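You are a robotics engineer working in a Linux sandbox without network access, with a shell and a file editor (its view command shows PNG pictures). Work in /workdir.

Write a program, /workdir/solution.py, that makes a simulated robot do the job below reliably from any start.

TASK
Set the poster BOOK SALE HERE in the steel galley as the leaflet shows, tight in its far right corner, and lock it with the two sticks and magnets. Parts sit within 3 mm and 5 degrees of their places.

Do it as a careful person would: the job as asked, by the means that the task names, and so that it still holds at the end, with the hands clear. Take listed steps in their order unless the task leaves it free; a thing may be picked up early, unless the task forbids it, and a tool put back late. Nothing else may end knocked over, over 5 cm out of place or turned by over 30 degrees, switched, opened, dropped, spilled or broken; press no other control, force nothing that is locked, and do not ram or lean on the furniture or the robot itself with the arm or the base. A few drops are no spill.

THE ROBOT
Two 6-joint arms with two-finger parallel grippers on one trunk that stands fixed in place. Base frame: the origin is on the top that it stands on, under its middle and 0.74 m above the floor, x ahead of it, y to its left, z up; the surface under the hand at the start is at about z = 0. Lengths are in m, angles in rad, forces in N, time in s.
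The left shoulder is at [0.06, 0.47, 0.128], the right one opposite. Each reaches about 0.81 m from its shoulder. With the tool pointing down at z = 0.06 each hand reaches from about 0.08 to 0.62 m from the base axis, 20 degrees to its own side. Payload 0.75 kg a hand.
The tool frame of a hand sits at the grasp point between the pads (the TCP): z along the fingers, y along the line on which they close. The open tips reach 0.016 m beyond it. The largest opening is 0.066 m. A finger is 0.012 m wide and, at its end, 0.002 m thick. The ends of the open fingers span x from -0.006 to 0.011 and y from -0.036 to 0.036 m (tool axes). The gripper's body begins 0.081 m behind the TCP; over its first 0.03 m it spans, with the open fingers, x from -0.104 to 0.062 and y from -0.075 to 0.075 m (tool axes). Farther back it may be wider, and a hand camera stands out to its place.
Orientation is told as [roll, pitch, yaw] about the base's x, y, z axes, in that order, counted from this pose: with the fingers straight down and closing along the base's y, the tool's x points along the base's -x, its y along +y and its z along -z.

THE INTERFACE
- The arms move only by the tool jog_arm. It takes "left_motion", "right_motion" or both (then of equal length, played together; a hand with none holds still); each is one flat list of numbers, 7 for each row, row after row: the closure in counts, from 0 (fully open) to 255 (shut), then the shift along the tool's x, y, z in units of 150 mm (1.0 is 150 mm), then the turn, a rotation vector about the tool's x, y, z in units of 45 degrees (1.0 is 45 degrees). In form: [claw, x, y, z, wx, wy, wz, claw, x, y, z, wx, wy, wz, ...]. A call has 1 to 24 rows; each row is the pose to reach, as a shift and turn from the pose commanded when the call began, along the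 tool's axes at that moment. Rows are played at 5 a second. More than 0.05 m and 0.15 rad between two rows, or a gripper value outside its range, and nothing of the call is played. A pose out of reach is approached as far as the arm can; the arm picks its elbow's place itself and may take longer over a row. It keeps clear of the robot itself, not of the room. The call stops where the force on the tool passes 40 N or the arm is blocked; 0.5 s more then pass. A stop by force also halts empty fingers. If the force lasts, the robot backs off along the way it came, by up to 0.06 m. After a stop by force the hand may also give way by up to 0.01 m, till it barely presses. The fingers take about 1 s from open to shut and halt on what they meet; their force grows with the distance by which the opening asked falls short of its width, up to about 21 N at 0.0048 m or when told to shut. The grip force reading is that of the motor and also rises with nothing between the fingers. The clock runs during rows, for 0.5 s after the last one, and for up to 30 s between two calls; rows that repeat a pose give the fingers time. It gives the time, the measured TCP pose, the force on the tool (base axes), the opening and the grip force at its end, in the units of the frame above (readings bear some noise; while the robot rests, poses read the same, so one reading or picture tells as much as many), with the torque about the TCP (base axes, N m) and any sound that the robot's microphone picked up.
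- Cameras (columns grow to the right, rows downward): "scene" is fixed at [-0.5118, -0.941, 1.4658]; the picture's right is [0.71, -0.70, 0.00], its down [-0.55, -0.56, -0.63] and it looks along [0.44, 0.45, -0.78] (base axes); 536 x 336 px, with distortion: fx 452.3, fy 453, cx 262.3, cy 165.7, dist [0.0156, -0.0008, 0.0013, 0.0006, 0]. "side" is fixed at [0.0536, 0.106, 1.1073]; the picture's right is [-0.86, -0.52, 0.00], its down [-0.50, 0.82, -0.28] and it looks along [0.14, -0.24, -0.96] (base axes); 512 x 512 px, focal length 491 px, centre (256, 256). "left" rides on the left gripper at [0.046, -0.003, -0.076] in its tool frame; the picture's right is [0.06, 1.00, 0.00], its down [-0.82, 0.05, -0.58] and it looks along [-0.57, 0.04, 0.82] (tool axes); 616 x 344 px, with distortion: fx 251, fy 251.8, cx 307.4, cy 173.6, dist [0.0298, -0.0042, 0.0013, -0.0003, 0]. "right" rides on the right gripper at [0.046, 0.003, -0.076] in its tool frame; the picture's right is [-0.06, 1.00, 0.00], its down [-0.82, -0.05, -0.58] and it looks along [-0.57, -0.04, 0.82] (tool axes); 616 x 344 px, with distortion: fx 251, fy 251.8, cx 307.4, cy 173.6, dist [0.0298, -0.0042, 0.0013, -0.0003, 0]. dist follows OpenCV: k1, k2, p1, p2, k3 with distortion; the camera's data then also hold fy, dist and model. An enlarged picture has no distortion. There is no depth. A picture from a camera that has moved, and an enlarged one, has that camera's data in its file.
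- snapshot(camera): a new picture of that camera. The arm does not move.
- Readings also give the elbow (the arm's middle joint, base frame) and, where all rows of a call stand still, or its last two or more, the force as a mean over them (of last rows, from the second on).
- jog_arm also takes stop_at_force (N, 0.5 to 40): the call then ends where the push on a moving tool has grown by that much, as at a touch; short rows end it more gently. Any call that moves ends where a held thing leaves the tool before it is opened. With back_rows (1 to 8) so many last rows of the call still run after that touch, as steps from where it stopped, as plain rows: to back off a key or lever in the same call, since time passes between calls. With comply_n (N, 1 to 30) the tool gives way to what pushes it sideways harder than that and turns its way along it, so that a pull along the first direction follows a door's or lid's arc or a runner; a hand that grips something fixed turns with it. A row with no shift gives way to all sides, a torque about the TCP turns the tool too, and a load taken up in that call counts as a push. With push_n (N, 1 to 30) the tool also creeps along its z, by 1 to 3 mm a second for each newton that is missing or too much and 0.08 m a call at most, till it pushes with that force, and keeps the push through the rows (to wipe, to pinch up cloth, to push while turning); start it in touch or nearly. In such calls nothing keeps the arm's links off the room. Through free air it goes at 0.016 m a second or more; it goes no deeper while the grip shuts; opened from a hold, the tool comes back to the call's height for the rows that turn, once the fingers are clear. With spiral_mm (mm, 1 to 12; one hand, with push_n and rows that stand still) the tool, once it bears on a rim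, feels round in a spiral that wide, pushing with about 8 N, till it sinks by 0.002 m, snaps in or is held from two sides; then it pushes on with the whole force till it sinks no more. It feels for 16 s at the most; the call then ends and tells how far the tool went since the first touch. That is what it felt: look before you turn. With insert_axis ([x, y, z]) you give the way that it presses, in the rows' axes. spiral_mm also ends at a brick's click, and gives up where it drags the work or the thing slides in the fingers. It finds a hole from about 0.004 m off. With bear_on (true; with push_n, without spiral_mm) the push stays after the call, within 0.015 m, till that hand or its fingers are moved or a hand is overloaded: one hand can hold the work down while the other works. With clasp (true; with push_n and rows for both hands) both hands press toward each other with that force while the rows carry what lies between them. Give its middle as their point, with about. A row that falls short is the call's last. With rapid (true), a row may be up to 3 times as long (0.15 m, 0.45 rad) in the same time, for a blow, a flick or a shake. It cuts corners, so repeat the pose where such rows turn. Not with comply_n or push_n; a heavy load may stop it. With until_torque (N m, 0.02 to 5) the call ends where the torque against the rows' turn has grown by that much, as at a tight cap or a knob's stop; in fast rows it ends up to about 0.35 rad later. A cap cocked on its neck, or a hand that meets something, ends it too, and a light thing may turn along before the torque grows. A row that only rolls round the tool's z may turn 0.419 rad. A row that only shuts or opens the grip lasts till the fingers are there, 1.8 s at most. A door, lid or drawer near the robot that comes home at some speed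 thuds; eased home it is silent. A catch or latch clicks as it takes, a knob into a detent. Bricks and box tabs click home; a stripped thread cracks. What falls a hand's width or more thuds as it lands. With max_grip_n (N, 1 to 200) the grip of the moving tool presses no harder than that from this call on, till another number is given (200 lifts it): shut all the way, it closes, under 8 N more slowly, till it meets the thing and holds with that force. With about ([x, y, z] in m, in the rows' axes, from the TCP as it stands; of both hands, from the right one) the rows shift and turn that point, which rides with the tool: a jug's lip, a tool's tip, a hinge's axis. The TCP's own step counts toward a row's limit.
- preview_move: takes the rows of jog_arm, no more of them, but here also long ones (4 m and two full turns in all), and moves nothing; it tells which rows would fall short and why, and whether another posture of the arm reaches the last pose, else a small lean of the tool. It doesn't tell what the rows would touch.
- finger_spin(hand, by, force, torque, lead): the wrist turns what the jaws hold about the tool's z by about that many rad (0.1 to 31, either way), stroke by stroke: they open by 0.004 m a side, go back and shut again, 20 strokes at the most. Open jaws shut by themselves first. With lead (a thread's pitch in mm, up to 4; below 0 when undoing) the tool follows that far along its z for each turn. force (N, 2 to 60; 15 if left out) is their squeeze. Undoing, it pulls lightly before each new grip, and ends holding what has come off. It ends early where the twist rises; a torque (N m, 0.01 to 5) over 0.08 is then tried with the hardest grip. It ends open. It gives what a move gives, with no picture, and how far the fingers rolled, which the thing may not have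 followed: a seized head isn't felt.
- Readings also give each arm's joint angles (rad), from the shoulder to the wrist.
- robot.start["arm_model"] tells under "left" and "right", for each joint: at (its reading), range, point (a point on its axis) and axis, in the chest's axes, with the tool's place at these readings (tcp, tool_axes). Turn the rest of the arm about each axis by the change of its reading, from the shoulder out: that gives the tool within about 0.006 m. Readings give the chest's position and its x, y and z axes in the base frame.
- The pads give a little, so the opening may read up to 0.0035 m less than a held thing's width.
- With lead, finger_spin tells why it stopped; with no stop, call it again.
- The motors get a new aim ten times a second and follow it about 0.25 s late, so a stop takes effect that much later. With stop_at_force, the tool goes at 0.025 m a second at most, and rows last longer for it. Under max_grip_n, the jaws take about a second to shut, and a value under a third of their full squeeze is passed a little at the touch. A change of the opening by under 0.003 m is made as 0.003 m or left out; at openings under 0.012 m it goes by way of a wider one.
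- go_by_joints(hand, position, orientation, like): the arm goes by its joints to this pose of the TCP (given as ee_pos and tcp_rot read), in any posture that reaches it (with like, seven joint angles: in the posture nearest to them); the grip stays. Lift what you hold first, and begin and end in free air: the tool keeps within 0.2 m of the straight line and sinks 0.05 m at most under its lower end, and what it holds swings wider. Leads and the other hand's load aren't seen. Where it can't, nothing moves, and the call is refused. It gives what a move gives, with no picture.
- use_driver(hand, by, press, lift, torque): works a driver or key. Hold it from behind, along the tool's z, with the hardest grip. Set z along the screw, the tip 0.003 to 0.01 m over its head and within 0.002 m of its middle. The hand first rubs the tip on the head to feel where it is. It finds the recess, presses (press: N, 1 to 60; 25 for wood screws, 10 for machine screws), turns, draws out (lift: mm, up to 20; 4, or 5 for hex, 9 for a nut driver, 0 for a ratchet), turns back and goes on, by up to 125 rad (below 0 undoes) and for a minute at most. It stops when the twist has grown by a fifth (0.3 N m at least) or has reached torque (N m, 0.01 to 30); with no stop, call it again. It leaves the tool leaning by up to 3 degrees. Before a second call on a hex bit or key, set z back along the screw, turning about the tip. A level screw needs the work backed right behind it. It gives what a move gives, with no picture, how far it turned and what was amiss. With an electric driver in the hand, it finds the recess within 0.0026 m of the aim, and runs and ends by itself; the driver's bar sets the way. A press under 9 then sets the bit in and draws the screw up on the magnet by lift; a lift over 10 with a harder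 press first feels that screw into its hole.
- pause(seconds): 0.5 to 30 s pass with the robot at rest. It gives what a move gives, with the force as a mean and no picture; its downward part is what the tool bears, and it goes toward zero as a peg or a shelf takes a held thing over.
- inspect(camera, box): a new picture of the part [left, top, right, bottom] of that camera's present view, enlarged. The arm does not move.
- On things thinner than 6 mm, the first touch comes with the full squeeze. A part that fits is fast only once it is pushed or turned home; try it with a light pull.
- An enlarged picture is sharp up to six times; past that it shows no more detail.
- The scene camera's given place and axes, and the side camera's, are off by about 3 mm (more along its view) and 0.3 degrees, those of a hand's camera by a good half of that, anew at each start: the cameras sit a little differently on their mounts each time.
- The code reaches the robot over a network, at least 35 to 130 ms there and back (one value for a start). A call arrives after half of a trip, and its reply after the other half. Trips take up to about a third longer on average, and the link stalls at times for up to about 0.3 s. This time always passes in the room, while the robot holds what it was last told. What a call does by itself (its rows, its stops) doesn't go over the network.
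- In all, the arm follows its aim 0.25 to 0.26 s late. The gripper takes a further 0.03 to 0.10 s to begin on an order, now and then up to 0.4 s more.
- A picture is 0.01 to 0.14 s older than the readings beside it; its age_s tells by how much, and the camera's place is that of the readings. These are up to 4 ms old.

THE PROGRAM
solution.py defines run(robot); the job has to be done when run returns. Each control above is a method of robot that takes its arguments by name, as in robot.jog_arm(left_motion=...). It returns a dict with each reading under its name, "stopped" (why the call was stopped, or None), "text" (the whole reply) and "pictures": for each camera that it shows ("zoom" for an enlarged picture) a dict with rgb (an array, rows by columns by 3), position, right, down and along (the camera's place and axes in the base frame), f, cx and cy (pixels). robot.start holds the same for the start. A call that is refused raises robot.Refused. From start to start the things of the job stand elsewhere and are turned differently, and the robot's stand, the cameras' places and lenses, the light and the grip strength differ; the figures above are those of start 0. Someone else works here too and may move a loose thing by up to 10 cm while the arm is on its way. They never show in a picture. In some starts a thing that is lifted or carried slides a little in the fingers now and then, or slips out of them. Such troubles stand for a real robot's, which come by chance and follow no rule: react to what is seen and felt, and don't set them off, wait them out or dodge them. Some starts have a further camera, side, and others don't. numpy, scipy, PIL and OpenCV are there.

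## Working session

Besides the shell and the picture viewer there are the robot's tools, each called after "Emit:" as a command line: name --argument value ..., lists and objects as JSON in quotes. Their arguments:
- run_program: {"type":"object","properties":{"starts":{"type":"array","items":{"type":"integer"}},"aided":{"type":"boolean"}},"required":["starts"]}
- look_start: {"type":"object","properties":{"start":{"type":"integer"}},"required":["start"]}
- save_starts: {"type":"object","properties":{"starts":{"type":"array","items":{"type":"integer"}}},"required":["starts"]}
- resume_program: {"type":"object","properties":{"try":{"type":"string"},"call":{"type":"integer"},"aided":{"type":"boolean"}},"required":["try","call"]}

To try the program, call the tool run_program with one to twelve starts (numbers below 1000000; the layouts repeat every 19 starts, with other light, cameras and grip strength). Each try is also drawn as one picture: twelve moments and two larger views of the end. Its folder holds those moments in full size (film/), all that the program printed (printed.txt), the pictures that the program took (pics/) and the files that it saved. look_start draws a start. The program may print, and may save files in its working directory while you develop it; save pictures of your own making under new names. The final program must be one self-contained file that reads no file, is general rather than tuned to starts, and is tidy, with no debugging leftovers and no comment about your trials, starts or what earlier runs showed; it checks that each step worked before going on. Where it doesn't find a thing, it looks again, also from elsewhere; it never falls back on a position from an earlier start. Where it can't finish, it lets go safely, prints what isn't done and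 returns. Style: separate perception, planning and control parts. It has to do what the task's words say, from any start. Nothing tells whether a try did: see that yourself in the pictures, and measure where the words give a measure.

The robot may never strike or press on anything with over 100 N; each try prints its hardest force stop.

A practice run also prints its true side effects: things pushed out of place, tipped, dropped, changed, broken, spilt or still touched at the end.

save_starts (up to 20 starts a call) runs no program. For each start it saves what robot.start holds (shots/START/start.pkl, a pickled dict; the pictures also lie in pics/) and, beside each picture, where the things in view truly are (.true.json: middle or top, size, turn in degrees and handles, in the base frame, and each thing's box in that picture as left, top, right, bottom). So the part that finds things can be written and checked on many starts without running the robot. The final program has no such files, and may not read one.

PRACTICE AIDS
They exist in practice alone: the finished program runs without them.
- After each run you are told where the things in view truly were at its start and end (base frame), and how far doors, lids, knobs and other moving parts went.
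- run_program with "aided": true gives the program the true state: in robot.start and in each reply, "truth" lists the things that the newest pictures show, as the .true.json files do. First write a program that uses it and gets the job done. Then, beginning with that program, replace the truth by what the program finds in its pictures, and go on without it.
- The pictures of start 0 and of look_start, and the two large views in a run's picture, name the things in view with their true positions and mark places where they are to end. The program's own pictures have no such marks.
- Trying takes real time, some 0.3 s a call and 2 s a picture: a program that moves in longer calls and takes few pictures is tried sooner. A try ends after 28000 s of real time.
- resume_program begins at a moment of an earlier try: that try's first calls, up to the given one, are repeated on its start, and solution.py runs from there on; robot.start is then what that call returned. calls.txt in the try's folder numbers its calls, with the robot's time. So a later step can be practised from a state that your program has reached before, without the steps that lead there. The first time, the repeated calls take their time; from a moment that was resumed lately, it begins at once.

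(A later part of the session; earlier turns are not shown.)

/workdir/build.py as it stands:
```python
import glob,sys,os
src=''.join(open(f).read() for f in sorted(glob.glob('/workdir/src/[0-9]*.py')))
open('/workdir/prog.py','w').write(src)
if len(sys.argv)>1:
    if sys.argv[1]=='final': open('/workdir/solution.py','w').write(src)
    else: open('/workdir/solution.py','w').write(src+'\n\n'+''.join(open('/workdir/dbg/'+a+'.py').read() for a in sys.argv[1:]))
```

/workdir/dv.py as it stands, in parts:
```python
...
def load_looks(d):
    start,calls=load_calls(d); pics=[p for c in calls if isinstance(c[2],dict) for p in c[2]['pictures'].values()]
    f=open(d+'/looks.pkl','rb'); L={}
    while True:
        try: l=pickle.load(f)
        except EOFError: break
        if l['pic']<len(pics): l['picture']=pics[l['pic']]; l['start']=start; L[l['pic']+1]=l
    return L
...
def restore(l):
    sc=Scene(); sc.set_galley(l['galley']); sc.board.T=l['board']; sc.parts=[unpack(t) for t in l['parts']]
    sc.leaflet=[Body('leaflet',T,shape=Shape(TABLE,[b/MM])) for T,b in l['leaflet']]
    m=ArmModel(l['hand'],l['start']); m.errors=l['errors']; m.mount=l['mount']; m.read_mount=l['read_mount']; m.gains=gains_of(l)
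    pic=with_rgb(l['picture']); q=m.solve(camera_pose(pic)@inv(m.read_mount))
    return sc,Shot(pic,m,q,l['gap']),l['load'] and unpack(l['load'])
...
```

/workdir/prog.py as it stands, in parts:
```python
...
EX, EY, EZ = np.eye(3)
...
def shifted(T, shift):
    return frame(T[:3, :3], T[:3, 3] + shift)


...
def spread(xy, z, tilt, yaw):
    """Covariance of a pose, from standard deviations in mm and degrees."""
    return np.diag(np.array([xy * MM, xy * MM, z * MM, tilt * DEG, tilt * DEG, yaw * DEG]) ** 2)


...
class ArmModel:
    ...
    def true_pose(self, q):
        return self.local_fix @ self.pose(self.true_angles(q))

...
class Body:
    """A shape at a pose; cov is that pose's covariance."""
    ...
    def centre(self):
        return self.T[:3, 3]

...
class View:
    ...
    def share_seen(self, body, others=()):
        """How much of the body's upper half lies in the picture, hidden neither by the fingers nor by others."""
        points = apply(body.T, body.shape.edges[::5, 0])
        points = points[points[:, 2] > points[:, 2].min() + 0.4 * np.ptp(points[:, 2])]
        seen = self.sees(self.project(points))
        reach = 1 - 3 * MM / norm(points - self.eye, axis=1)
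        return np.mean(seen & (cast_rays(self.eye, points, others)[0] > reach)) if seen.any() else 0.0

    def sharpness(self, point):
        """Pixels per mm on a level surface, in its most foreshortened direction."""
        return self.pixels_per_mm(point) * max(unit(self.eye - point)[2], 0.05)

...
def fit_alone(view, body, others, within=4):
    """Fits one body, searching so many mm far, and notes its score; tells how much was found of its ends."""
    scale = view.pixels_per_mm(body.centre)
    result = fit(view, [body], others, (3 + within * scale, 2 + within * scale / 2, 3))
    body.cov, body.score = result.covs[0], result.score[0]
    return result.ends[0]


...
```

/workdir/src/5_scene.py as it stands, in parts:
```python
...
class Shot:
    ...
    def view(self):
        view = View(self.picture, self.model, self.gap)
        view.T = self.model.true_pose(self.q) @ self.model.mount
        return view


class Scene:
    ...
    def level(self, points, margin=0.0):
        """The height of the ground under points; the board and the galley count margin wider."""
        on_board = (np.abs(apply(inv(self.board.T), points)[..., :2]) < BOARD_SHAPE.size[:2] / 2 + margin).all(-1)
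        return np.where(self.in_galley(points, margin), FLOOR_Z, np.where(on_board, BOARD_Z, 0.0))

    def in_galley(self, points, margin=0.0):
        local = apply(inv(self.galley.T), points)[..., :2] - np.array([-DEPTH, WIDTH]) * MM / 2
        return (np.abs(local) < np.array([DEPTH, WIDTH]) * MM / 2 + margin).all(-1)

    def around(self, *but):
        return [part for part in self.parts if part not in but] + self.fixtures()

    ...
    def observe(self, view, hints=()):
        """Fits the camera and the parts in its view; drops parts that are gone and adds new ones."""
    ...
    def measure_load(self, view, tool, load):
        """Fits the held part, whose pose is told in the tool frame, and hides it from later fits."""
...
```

```bash
cd /workdir; cat src/8_job.py
```

```text
# ======================================================================================
# The job
# ======================================================================================

class Stuck(Exception):
    """The job cannot be finished."""


class Job:
    """Looks, does the first step of the leaflet that is not yet right, and looks again."""

    TIGHT, STILL_TIGHT, NEAR, ALLOWED = np.array([1.2, 1.9, 2.1, 2.6]) * MM

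    def __init__(self, robot):
        self.arms = [Arm(robot, "right"), Arm(robot, "left")]
        self.scene = Scene()
        self.planner = Planner(self.scene, self.arms)
        self.slots = leaflet_steps()
        self.done = set()
        self.tries = Counter()
        self.carrying = None  # the transfer under way
        self.load = None  # the held part, in the tool frame
        self.looked_from = None  # the hand and the pose of the latest look, while nothing has moved since
        self.approaches = 0
        self.surveyed = False
        self.reached = 0  # how many of the slots have been right so far
        self.looks = []  # the poses of the inspections since the hands last touched anything
        self.rounds = 0  # how often the finished work has been gone over since then

    # ---- moving about and looking

    def travel(self, arm, goal, gap=None):
        self.looked_from = None
        if arm.command is None:
            arm.take_command()
        if norm(offset(goal, arm.pose) * [1, 1, 0.5, 0.1, 0.1, 0.1]) > 0.08:
            arm.model.local_fix = np.eye(4)
        route = self.planner.route(arm, goal, self.load)
        if route is None:
            raise Interrupted("no route")
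        if route[0][2, 3] > arm.pose[2, 3] + 10 * MM:
            arm.follow(route[:1])
        arm.follow(route[1:], gap)

    def park(self, arm):
        home = tool_pose(arm.model.shoulder + [0.2, 0, 0.06], 0, 0)
        if norm(offset(home, arm.pose)[:3]) > 0.04:
            self.travel(arm, home, FULL_GAP)

    def go(self, arm, goal):
        """Brings one hand to a pose, with the other out of its way."""
        self.park(self.arms[1 - self.arms.index(arm)])
        self.travel(arm, goal, None if self.load else FULL_GAP)

    def look(self, arm):
        arm.model.local_fix = np.eye(4)
        view = arm.shoot().view()
        expected = view.T
        if self.load:
            self.scene.measure_load(view, arm.pose, self.load)
        emptied = [slot for slot in self.slots if slot in self.done and slot not in self.filled()]
        self.scene.observe(view, [Body(slot.kind, self.scene.galley.T @ slot.T) for slot in emptied])
        arm.model.local_fix = view.T @ inv(expected)
        self.looked_from = arm

    def visit(self, arm, viewpoints):
        """Goes to each (point, height, yaw, lean) in turn that the hand can reach."""
        for point, height, yaw, lean in viewpoints:
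            pose = self.planner.viewpoint(arm, point, height, yaw * DEG, lean * DEG)
            if pose is not None:
                self.go(arm, pose)
                yield arm

    @staticmethod
    def sweep(arm, x, facing, height):
        side = arm.model.side
        return [(np.array([x, side * y]), height, facing * side, -10) for y in np.arange(0.56, -0.05, -0.075)]

    def survey(self):
        """Finds the galley, learns the arms' errors on it, and finds the parts."""
        for height in (0.235, 0.2, 0.27):
            surveys = [self.photograph(arm, height) for arm in self.arms]
            if all(surveys) and calibrate(self.scene, surveys):
                break
            self.scene.galley = None
            for arm in self.arms:
                arm.model.errors = np.zeros(12)
        else:
            raise Stuck("the galley is not to be found")
        shots = [shot for shots in surveys for shot in shots]
        self.scene.find_leaflet(shot.view() for shot in shots)
        for shot in shots:
            self.scene.observe(shot.view())
        self.scene.lost.clear()
        self.surveyed = True

    def photograph(self, arm, height):
        """Pictures of a hand's half of the table and of the galley from all sides; none if no galley shows."""
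        shots, side = [], arm.model.side
        for x in (0.3, 0.42, 0.18):
            shots += [arm.shoot() for _ in self.visit(arm, self.sweep(arm, x, -90, height))][::-1]
            arm.model.gains = colour_gains(shot.picture for shot in shots)
            galley, quality = find_galley(shot.view() for shot in shots)
            if quality > 0.2:
                break
        else:
            return []
        middle = apply(galley, [-DEPTH * MM / 2, WIDTH * MM / 2, 0])
        around = [(middle, 0.13, -90 * side, 5), (middle + 0.05 * EX, 0.08, -80 * side, 30),
                  (middle + 0.06 * EX, 0.09, 0, 25), (middle, 0.15, 0, -10), (middle, 0.11, 90 * side, -20)]
        shots[3:3] = [arm.shoot() for _ in self.visit(arm, around)]
        tips = [(View(shot.picture, arm.model, shot.gap), shot.gap) for shot in shots[:10]]
        arm.model.mount = shifted(arm.model.mount, measure_mount(tips))
        return shots

    def search_near(self, part):
        """Looks all round the place from which a part has gone."""
        for arm in sorted(self.arms, key=lambda arm: norm(arm.model.shoulder - part.centre))[:1]:
            ways = [(0, 0, 0.12), (0, 0, 0.2), (-0.08, 0, 0.17), (0, 0.09, 0.17), (0.08, 0, 0.17), (0, -0.09, 0.17)]
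            facing = -60 * arm.model.side
            for _ in self.visit(arm, [(part.centre + [dx, dy, 0], height, facing * (i % 2), -5)
                                      for i, (dx, dy, height) in enumerate(ways)]):
                self.look(arm)
                if part not in self.scene.lost:
                    return
        self.scene.lost.remove(part)

    def search_everywhere(self, kind):
        """Goes over the table again, lower and from elsewhere, till a loose part of that kind shows."""
        self.scene.wanted = kind
        for x, facing in ((0.18, -90), (0.42, -90), (0.3, 90), (0.5, 0), (0.3, 0), (0.12, 0)):
            for arm in self.arms:
                for _ in self.visit(arm, self.sweep(arm, x, facing, 0.15)):
                    self.look(arm)
                    if self.loose(kind):
                        self.scene.wanted = None
                        return
        raise Stuck(f"no {kind} is to be found")

    # ---- what is to be done next

    def filled(self):
        return occupants(self.scene, self.slots[:self.reached + 1])

    def loose(self, kind):
        placed = self.filled().values()
        return [part for part in self.scene.parts if part.kind == kind and part not in placed]

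    def next_plan(self):
        """The first slot that is not known to be right and a plan for it; no slot when all are."""
        for number, slot in enumerate(self.slots):
            if number > self.reached:
                self.reached = number
                if slot.kind == "magnet":
                    self.scene.doubt_everything()
                    return self.next_plan()
            filled = self.filled()
            part, looks = filled.get(slot), self.tries[slot, "look"]
            fault = "missing" if part is None else self.fault(slot, part)
            unsure = part and np.trace(part.cov[:2, :2]) > (1.8 * MM) ** 2
            if looks < 3 and (slot in self.done if fault else unsure):
                return slot, self.planner.inspection(apply(self.scene.galley.T, slot.T[:3, 3]), self.looks)
            if fault:
                self.done.discard(slot)
                return slot, self.remedy(slot, filled, fault)
            if unsure:
                part.cov = spread(1, 0.5, 1, 1)
            self.tries[slot, "look"] = 0
            self.done.add(slot)
        if self.rounds < 2:
            self.rounds += 1
            self.scene.doubt_everything()
            return self.next_plan()
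        return None, None

    def fault(self, slot, part):
        """What is amiss with the part in the slot, if anything."""
        pushes = self.tries[slot, "push"]
        limit = self.STILL_TIGHT if slot in self.done else self.TIGHT
        if pushes >= 4 or self.tries[slot, "act"] >= 8:
            limit = self.ALLOWED
        if max(looseness(self.scene, slot, part, direction) for direction in slot.tight) > limit:
            return "loose" if pushes < 7 else "astray"
        near = max(limit, self.NEAR + 0.2 * MM * (slot in self.done))
        return "astray" if len(slot.tight) == 1 and norm(misfit(self.scene, slot, part)[:2]) > near else None

    def remedy(self, slot, filled, fault):
        if fault == "loose":
            direction = max(slot.tight, key=lambda direction: looseness(self.scene, slot, filled[slot], direction))
            return self.planner.push(slot, direction, filled)
        if fault == "astray":
            return self.planner.transfer([filled[slot]], slot)
        in_the_way = intruders(self.scene, slot, filled)
        if len(in_the_way) == 1 and in_the_way[0].kind == slot.kind:
            return self.planner.transfer(in_the_way, slot)
        if in_the_way:
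            return min(filter(None, map(self.planner.set_aside, in_the_way)), key=lambda plan: plan.cost, default=None)
        if not self.loose(slot.kind):
            self.search_everywhere(slot.kind)
        return self.planner.transfer(self.loose(slot.kind), slot)

    # ---- doing it

    def pick(self, plan):
        plan.arm.descend(plan.part.T @ plan.grasp.T, plan.hover, plan.gap)
        try:
            self.take_hold(plan)
        except Interrupted:
            if not self.scene.in_galley(plan.part.centre):
                self.scene.lose(plan.part)
            raise
        self.scene.parts.remove(plan.part)
        if plan.part.kind == "magnet" and self.scene.in_galley(plan.part.centre):
            plan.arm.follow([shifted(plan.arm.pose, 16 * MM * EZ)], pace=1.5 * MM)  # eased off the steel
        plan.arm.follow([plan.hover])

    def take_hold(self, plan):
        arm = plan.arm
        arm.grip(0)
        if not -5 * MM < arm.gap - plan.grasp.width < 3 * MM:
            arm.grip(plan.gap)
            raise Interrupted("the grasp missed")
        miss = arm.miss(plan.part.T @ plan.grasp.T) @ arm.pose[:3, :3]
        self.load = Body(plan.part.kind, shifted(inv(plan.grasp.T), -miss * [1, 0, 1]))
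        self.carrying = plan

    def hand_over(self):
        """Passes a lying bar to the other hand, which holds it by the faces that are to be its sides."""
        giver, load = self.carrying.arm, self.load
        self.look(giver)
        offer, plan = self.planner.handover(giver, load)
        self.go(giver, offer)
        self.check_load()
        taker, bar = plan.arm, plan.part
        self.travel(taker, plan.hover @ frame(p=-1.5 * HOVER * EZ), FULL_GAP)
        taker.reach(plan.hover, 3 * MM)
        seen = Body(bar.kind, bar.T, spread(4, 4, 2, 2))
        fit_alone(taker.shoot().view(), seen, [], 8)
        if seen.score > 0.6:
            bar.T = seen.T
        taker.descend(bar.T @ plan.grasp.T, plan.hover, plan.gap)
        self.take_hold(plan)
        giver.grip(plan.gap)
        giver.follow([giver.pose @ frame(p=-2 * HOVER * EZ)])
        bar.T = planar(bar.centre, 0)
        plan.setbacks = 9  # it goes to a free spot

    def deliver(self):
        """Carries the held part over its place, looks at both, and sets it down."""
        plan, load, arm = self.carrying, self.load, self.carrying.arm
        for attempt in range(4):
            landing = self.planner.landing_of(arm, load, plan)
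            if attempt and norm(offset(landing.hover, arm.pose) * [1, 1, 0.5, 0.1, 0.1, 0.1]) < 15 * MM:
                break
            self.go(arm, landing.hover)
            self.check_load()
            grasped = load.T
            self.look(arm)
            if plan.is_nudge and norm(offset(load.T, grasped) * [1, 1, 1, 0.05, 0.05, 0.05]) < 5 * MM:
                load.T = grasped  # the arm errs alike in lifting and in setting down on the same spot
        plan.setbacks += 1
        arm.descend(landing.low, landing.hover)
        self.check_load()
        way = [shifted(landing.home, height * MM * EZ) for height in (2.5, -2)]
        if load.kind == "magnet":
            arm.follow([way.pop(0)], force=landing.slide, pace=6 * MM)  # home before the steel takes hold of it
        arm.follow(way, force=landing.slide - EZ, pace=6 * MM)
        self.let_go(landing.rest, landing.gap)
        self.withdraw(arm)

    def check_load(self):
        if self.carrying.arm.gap < self.carrying.grasp.width - 5.5 * MM:
            raise Interrupted("the part has slipped out")

    def let_go(self, T, gap):
        part, arm = self.carrying.part, self.carrying.arm
        part.T, part.cov = T, spread(2, 0.5, 1, 2)
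        part.T = part.squared()
        self.scene.parts.append(part)
        self.scene.disturb(part.corners())
        self.carrying = self.load = None
        arm.grip(gap)

    def push(self, slot, plan):
        arm = plan.arm
        arm.descend(plan.start, plan.hover, plan.gap)
        force = min(1 + self.tries[slot, "push"], 4)
        arm.follow([shifted(plan.end, 1.5 * MM * plan.direction)], force=force * plan.direction, pace=7 * MM)
        for each, part in plan.parts.items():
            along = self.scene.galley.T[:3, :3] @ misfit(self.scene, each, part)[:3] @ plan.direction
            part.T, part.cov = shifted(part.T, -along * plan.direction), spread(2, 0.5, 1, 3)
        self.scene.disturb(np.vstack([part.corners() for part in plan.parts.values()]))
        self.withdraw(arm, -6 * MM * plan.direction)

    def drag(self, plan):
        plan.arm.descend(plan.start, plan.hover, plan.gap)
        plan.arm.wipe(plan.stroke)
        plan.bar.T = shifted(plan.bar.T, plan.stroke)
        self.scene.lose(plan.bar)
        plan.arm.grip(FULL_GAP)
        self.look(plan.arm)

    def withdraw(self, arm, back=np.zeros(3)):
        """Lifts the hand off the work, opens it and looks at the result."""
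        clear = shifted(arm.pose, back)
        arm.follow([clear, shifted(clear, 25 * MM * EZ), shifted(clear, HOVER * EZ)])
        arm.grip(FULL_GAP)
        self.look(arm)

    def step(self):
        """Does one thing toward the goal; tells whether the goal is reached."""
        if not self.surveyed:
            self.survey()
        elif self.load and self.load.shape.is_bar and self.carrying.part.is_tumbled:
            self.hand_over()
        elif self.load:
            self.deliver()
        elif self.scene.lost:
            self.search_near(self.scene.lost[0])
        else:
            slot, plan = self.next_plan()
            if slot is None:
                return True
            if self.tries[slot, "all"] > 30:
                raise Stuck(f"no way was found to set {slot.name}")
            if plan is None:
                self.reconsider(slot)
            else:
                self.carry_out(slot, plan)
        return False

    def reconsider(self, slot):
        """Where no plan is found, forgets the parts in question, so that they are looked for anew."""
        self.tries[slot, "all"] += 7
        filled = self.filled()
        for part in [filled[slot]] if slot in filled else intruders(self.scene, slot, filled) or self.loose(slot.kind):
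            self.scene.lose(part)

    def carry_out(self, slot, plan):
        """Goes above the work and looks; acts only on a plan that was made from such a look."""
        near = norm(offset(plan.hover, plan.arm.pose) * [1, 1, 0.5, 0.1, 0.1, 0.1]) < 25 * MM
        try:
            if type(plan) is Look:
                self.tries[slot, "look"] += 1
                self.looks.append(plan.hover)
            elif near and self.looked_from is plan.arm:
                self.act(slot, plan)
                return
            else:
                self.approaches += 1
                self.tries[slot, "all"] += self.approaches > 4
            self.go(plan.arm, plan.hover)
            self.look(plan.arm)
        except Interrupted:
            self.planner.failures.append(plan.hover)
            raise

    def act(self, slot, plan):
        self.approaches, self.looked_from, self.looks, self.rounds = 0, None, [], 0
        self.tries.update([(slot, "all"), (slot, "act")])
        self.tries[slot, "push"] = self.tries[slot, "push"] + 1 if isinstance(plan, Push) else 0
        self.tries[slot, "look"] = 0
        if isinstance(plan, Push):
            self.push(slot, plan)
        elif isinstance(plan, Drag):
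            self.drag(plan)
        else:
            self.done -= {each for each, part in self.filled().items() if part is plan.part}
            self.pick(plan)

    def recover(self):
        """After a setback: brings the hands up, and finds out what they hold and what has changed."""
        for arm in self.arms:
            low = arm.pose[2, 3] < 0.06
            if low:
                self.scene.disturb(apply(arm.pose, FINGERTIP)[None])
            if arm.command is None:
                arm.take_command()
            elif low:
                arm.follow([shifted(arm.pose, HOVER * EZ)])
            holder = self.carrying and self.carrying.arm is arm
            if holder and arm.gap < self.carrying.grasp.width - 5.5 * MM:
                self.carrying.part.T = arm.pose @ self.load.T
                self.scene.lose(self.carrying.part)
                self.carrying = self.load = None
            elif holder or not (low and self.surveyed):
                continue
            arm.grip(FULL_GAP)
            self.look(arm)

    def work(self):
        setbacks, shaken = 0, True
        for _ in range(600):
            try:
                if shaken:
                    self.recover()
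                shaken = False
                if self.step():
                    return
            except (Interrupted, np.linalg.LinAlgError) as reason:
                print("Setback:", reason)
                setbacks, shaken = setbacks + 1, True
                if setbacks > 40:
                    break
        raise Stuck("too many tries")

    def retire(self):
        """Sets down what is still held, on a free spot, and draws the hands back."""
        for _ in range(4):
            try:
                self.recover()
                if self.load:
                    self.carrying.setbacks = 9
                    self.deliver()
                for arm in self.arms:
                    self.park(arm)
                return
            except Interrupted as reason:
                print("Setback:", reason)


def run(robot):
    job = Job(robot)
    try:
        job.work()
        print("The poster is set and locked.")
    except Stuck as reason:
        print(f"Stopped: {reason}. Not done:", ", ".join(slot.name for slot in job.slots if slot not in job.done))
    job.retire()
```

```bash
cd /workdir; cat t34.py; echo ------; cat t29.py; echo -----; cat see.py; cat tools.py
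```

```text
import pickle,numpy as np,sys
np.set_printoptions(precision=2,suppress=True,linewidth=200)
for fs in (('tmp/m1.pkl','tmp/m2.pkl'),('tmp/m1n.pkl','tmp/m2n.pkl')):
    R=sum((pickle.load(open(f,'rb')) for f in fs),[]); G={}
    for r in R: G.setdefault((r['k'],r['run'][5:],r['ep'],r['who'][0]),[]).append(r)
    for ax in (0,1):
        X=[];Y=[]
        for g in G.values():
            if len(g)<3: continue
            s=lambda r: 1 if ax==0 or r['k']=='side' else 1
            x=np.array([r['dir'][ax] for r in g]); y=np.array([r['e'][ax] for r in g]); X+=list(x-x.mean()); Y+=list(y-y.mean())
        X,Y=np.array(X),np.array(Y); print(ax,'slope %.2f sd %.2f'%(X@Y/(X@X),Y.std()),'score %.2f'%np.mean([r['score'] for r in R]))
for k in ('foot','side'):
    seen=set()
    for first in (True,False):
        out=[]
        for key in sorted(G):
            if key[0]==k and (key[2]==min(q[2] for q in G if q[:2]==key[:2]))==first: out.append((key[3],np.median([r['e'][0] for r in G[key]]),np.median([r['e'][1] for r in G[key]])))
        print(k,'first' if first else 'again',*['%s%.1f/%.1f'%o for o in out],'mean %.2f sd %.2f'%(np.mean([o[1] for o in out]),np.std([o[1] for o in out])))
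------
# t29.py run... : independent fits of the magnets at each look, grouped by placement
from dv import *
import re
rows=[]
for d in sys.argv[2:]:
    L=load_looks(d); sl=leaflet_steps(); acts={}; last=None
    for line in open(d+'/log.txt'):
        m=re.match(r'\[\d+ p(\d+)',line)
        if not m: continue
        if ' plan ' in line: last=re.sub(r' cost.*','',line.split(' plan ')[1].strip())
        if ' F gap' in line: acts[int(m[1])+1]=last
    on=False; ep={'foot':0,'side':0}; who={}
    for n,l in L.items():
        a=acts.get(n,'')
        for k in ep:
            if k+' magnet' in a: ep[k]+=1; who[k]=a.split()[-1]; on=True
        if not on: continue
        sc,shot,load=restore(l); v=shot.view()
        if load: sc.measure_load(v,shot.model.true_pose(shot.q),load)
        sc.observe(v); f=occupants(sc,sl)
        for k,slot in zip(ep,sl[-2:]):
            if slot in f and ep[k]:
                p=f[slot]; sh=v.share_seen(p,sc.around(p))
                if sh<0.5 or v.sharpness(p.centre)<0.6: continue
                b=Body('magnet',sc.laid_flat(p) if sc.laid_flat(p) is not None else p.T,spread(3,0.05,0.1,3)); ends=fit_alone(v,b,sc.around(p),2)
                R=(sc.galley.T@slot.T)[:3,:3]; e=misfit(sc,slot,b); e=np.r_[e[:3]@slot.T[:3,:3]*1e3,e[5]/DEG]
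                rows.append(dict(run=d,n=n,k=k,ep=ep[k],who=who[k],hand=l['hand'],e=e,dir=unit(v.eye-b.centre)@R,sh=sh,sharp=v.sharpness(b.centre),score=b.score,ends=ends,own=misfit(sc,slot,p)[:3]@slot.T[:3,:3]*1e3))
pickle.dump(rows,open(sys.argv[1],'wb'))
-----
# see.py rundir n[:x0,y0,x1,y1] ...   env RAW=1 adds the raw crop, S=scale, C=cols
from dv import *
L=load_looks(glob.glob('runs/'+sys.argv[1])[0]); ims=[]; S=float(os.environ.get('S',1.5))
for a in sys.argv[2:]:
    n,*c=a.split(':'); sc,v,extra=redo(L[int(n)]); print(n,occ(sc))
    sc_=int(np.ceil(S)); 
    for bodies in ([[]] if os.environ.get('RAW') else [])+([] if os.environ.get('RAW')=='only' else [[sc.galley,sc.board]+[p for p in sc.parts if v.share_seen(p)>0.05]+extra]):
        im=draw(v,bodies,[sc.chocks()],sc_,tint=not c)
        if c: x0,y0,x1,y1=[int(u)*sc_ for u in c[0].split(',')]; im=im[y0:y1,x0:x1]
        im=cv2.resize(im,None,fx=S/sc_,fy=S/sc_,interpolation=cv2.INTER_AREA); cv2.putText(im,n,(4,16),0,.6,(255,255,0),2); ims.append(im)
mosaic(ims,int(os.environ.get('C',2)),'tmp/a.png')
import cv2, numpy as np
def mosaic(ims, cols, out, scale=1.0):
    ims=[cv2.imread(i) if isinstance(i,str) else i for i in ims]
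    if scale!=1: ims=[cv2.resize(i,None,fx=scale,fy=scale,interpolation=cv2.INTER_CUBIC if scale>1 else cv2.INTER_AREA) for i in ims]
    H=max(i.shape[0] for i in ims);W=max(i.shape[1] for i in ims)
    rows=(len(ims)+cols-1)//cols
    o=np.zeros((H*rows,W*cols,3),np.uint8)
    for j,i in enumerate(ims):
        if i.ndim==2: i=cv2.cvtColor(i,cv2.COLOR_GRAY2BGR)
        o[(j//cols)*H:(j//cols)*H+i.shape[0],(j%cols)*W:(j%cols)*W+i.shape[1]]=i
    cv2.imwrite(out,o)
```

```bash
cd /workdir; python build.py; cat > t35.py <<'EOF'
from dv import *
np.set_printoptions(precision=2,suppress=True,linewidth=200)
rows=[]
for d in sys.argv[1:]:
    L=load_looks(d)
    for n,l in L.items():
        sc,shot,load=restore(l); v=shot.view()
        ms=[p for p in sc.parts if p.kind=='magnet' and v.sharpness(p.centre)>1.2 and v.share_seen(p,sc.around(p))>0.8]
        if not ms: continue
        if load: sc.measure_load(v,shot.model.true_pose(shot.q),load)
        for p in ms: p.T=shifted(p.T,(sc.level(p.centre)+0.015-p.centre[2])*EZ)
        sc.observe(v)
        for p in ms:
            if p not in sc.parts: print(d,n,'LOST'); continue
            b=Body('magnet',p.T,spread(3,3,0.1,3)); fit_alone(v,b,sc.around(p),2); fit_alone(v,b,sc.around(p),1)
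            g=bool(sc.in_galley(p.centre))
            rows.append((g,(b.centre[2]-sc.level(b.centre))*1e3,p.score,b.score))
            if not g: print(d,n,p.centre*1e3,'dz %.2f s %.2f %.2f sharp %.1f'%(*rows[-1][1:],v.sharpness(p.centre)))
R=np.array(rows)
for g in (0,1): print(g,(R[:,0]==g).sum(),R[R[:,0]==g].mean(0),R[R[:,0]==g].std(0))
EOF
(timeout 550 python t35.py runs/024_start99 runs/024_start100 runs/024_start101 runs/024_start102 > tmp/o1.txt 2>&1 &  timeout 550 python t35.py runs/024_start103 runs/024_start104 runs/024_start105 runs/024_start106 > tmp/o2.txt 2>&1; wait); cat tmp/o1.txt tmp/o2.txt
```

```text
runs/024_start99 126 [ 387.53 -353.98   23.97] dz 14.42 s 0.90 0.91 sharp 1.6
runs/024_start99 140 [378.93 264.16  23.97] dz 14.39 s 0.85 0.85 sharp 1.6
runs/024_start100 134 [480.68 409.42  24.  ] dz 15.02 s 0.89 0.89 sharp 1.6
runs/024_start100 140 [ 451.75 -294.09   24.  ] dz 15.04 s 0.87 0.87 sharp 1.6
runs/024_start100 142 [249.84 -88.96  23.93] dz 13.58 s 0.89 0.92 sharp 1.6
runs/024_start100 143 [249.87 -88.81  24.  ] dz 14.94 s 0.92 0.92 sharp 1.6
runs/024_start101 133 [ 437.56 -430.39   23.97] dz 14.45 s 0.88 0.89 sharp 1.6
runs/024_start101 139 [455.36 345.69  23.95] dz 13.42 s 0.78 0.80 sharp 1.6
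runs/024_start102 35 [378.17 447.59  23.92] dz 12.02 s 0.68 0.73 sharp 1.4
runs/024_start102 127 [ 449.89 -305.87   23.9 ] dz 13.26 s 0.76 0.79 sharp 1.4
runs/024_start102 150 [378.27 447.65  24.01] dz 15.21 s 0.86 0.86 sharp 1.6
runs/024_start102 156 [ 449.82 -305.93   23.95] dz 13.75 s 0.85 0.87 sharp 1.6
runs/024_start102 158 [249.02 -88.58  23.95] dz 13.81 s 0.89 0.91 sharp 1.6
runs/024_start102 159 [248.86 -88.63  23.94] dz 13.42 s 0.90 0.93 sharp 1.7
0 14 [ 0.   14.05  0.85  0.87] [0.   0.86 0.06 0.05]
1 42 [ 1.   15.31  0.81  0.81] [0.   0.69 0.07 0.07]
runs/024_start103 139 [459.29 369.03  23.96] dz 14.10 s 0.83 0.86 sharp 1.6
runs/024_start103 145 [ 397.13 -299.62   24.01] dz 15.06 s 0.87 0.88 sharp 1.6
runs/024_start103 147 [189.78  28.16  14.93] dz 13.75 s 0.86 0.88 sharp 1.6
runs/024_start103 148 [189.98  27.87  14.96] dz 13.70 s 0.82 0.84 sharp 1.6
runs/024_start104 129 [ 418.36 -396.34   23.99] dz 14.64 s 0.85 0.85 sharp 1.6
runs/024_start104 149 [390.09 253.93  24.  ] dz 15.10 s 0.84 0.84 sharp 1.6
runs/024_start105 129 [ 403.35 -433.62   24.16] dz 15.45 s 0.85 0.85 sharp 1.5
runs/024_start105 136 [499.13 292.02  23.8 ] dz 14.64 s 0.83 0.83 sharp 1.6
runs/024_start106 131 [ 355.19 -415.79   20.69] dz 21.44 s 0.81 0.82 sharp 1.4
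runs/024_start106 139 [441.5  411.54  24.  ] dz 15.03 s 0.90 0.90 sharp 1.6
0 10 [ 0.   15.29  0.85  0.86] [0.   2.12 0.02 0.02]
1 47 [ 1.   15.18  0.82  0.82] [0.   0.73 0.07 0.07]
```

```bash
cd /workdir; python build.py rec full; awk 'length>120' prog.py; cp -r src old/src_ctx12a
```

```text
(no output)
```

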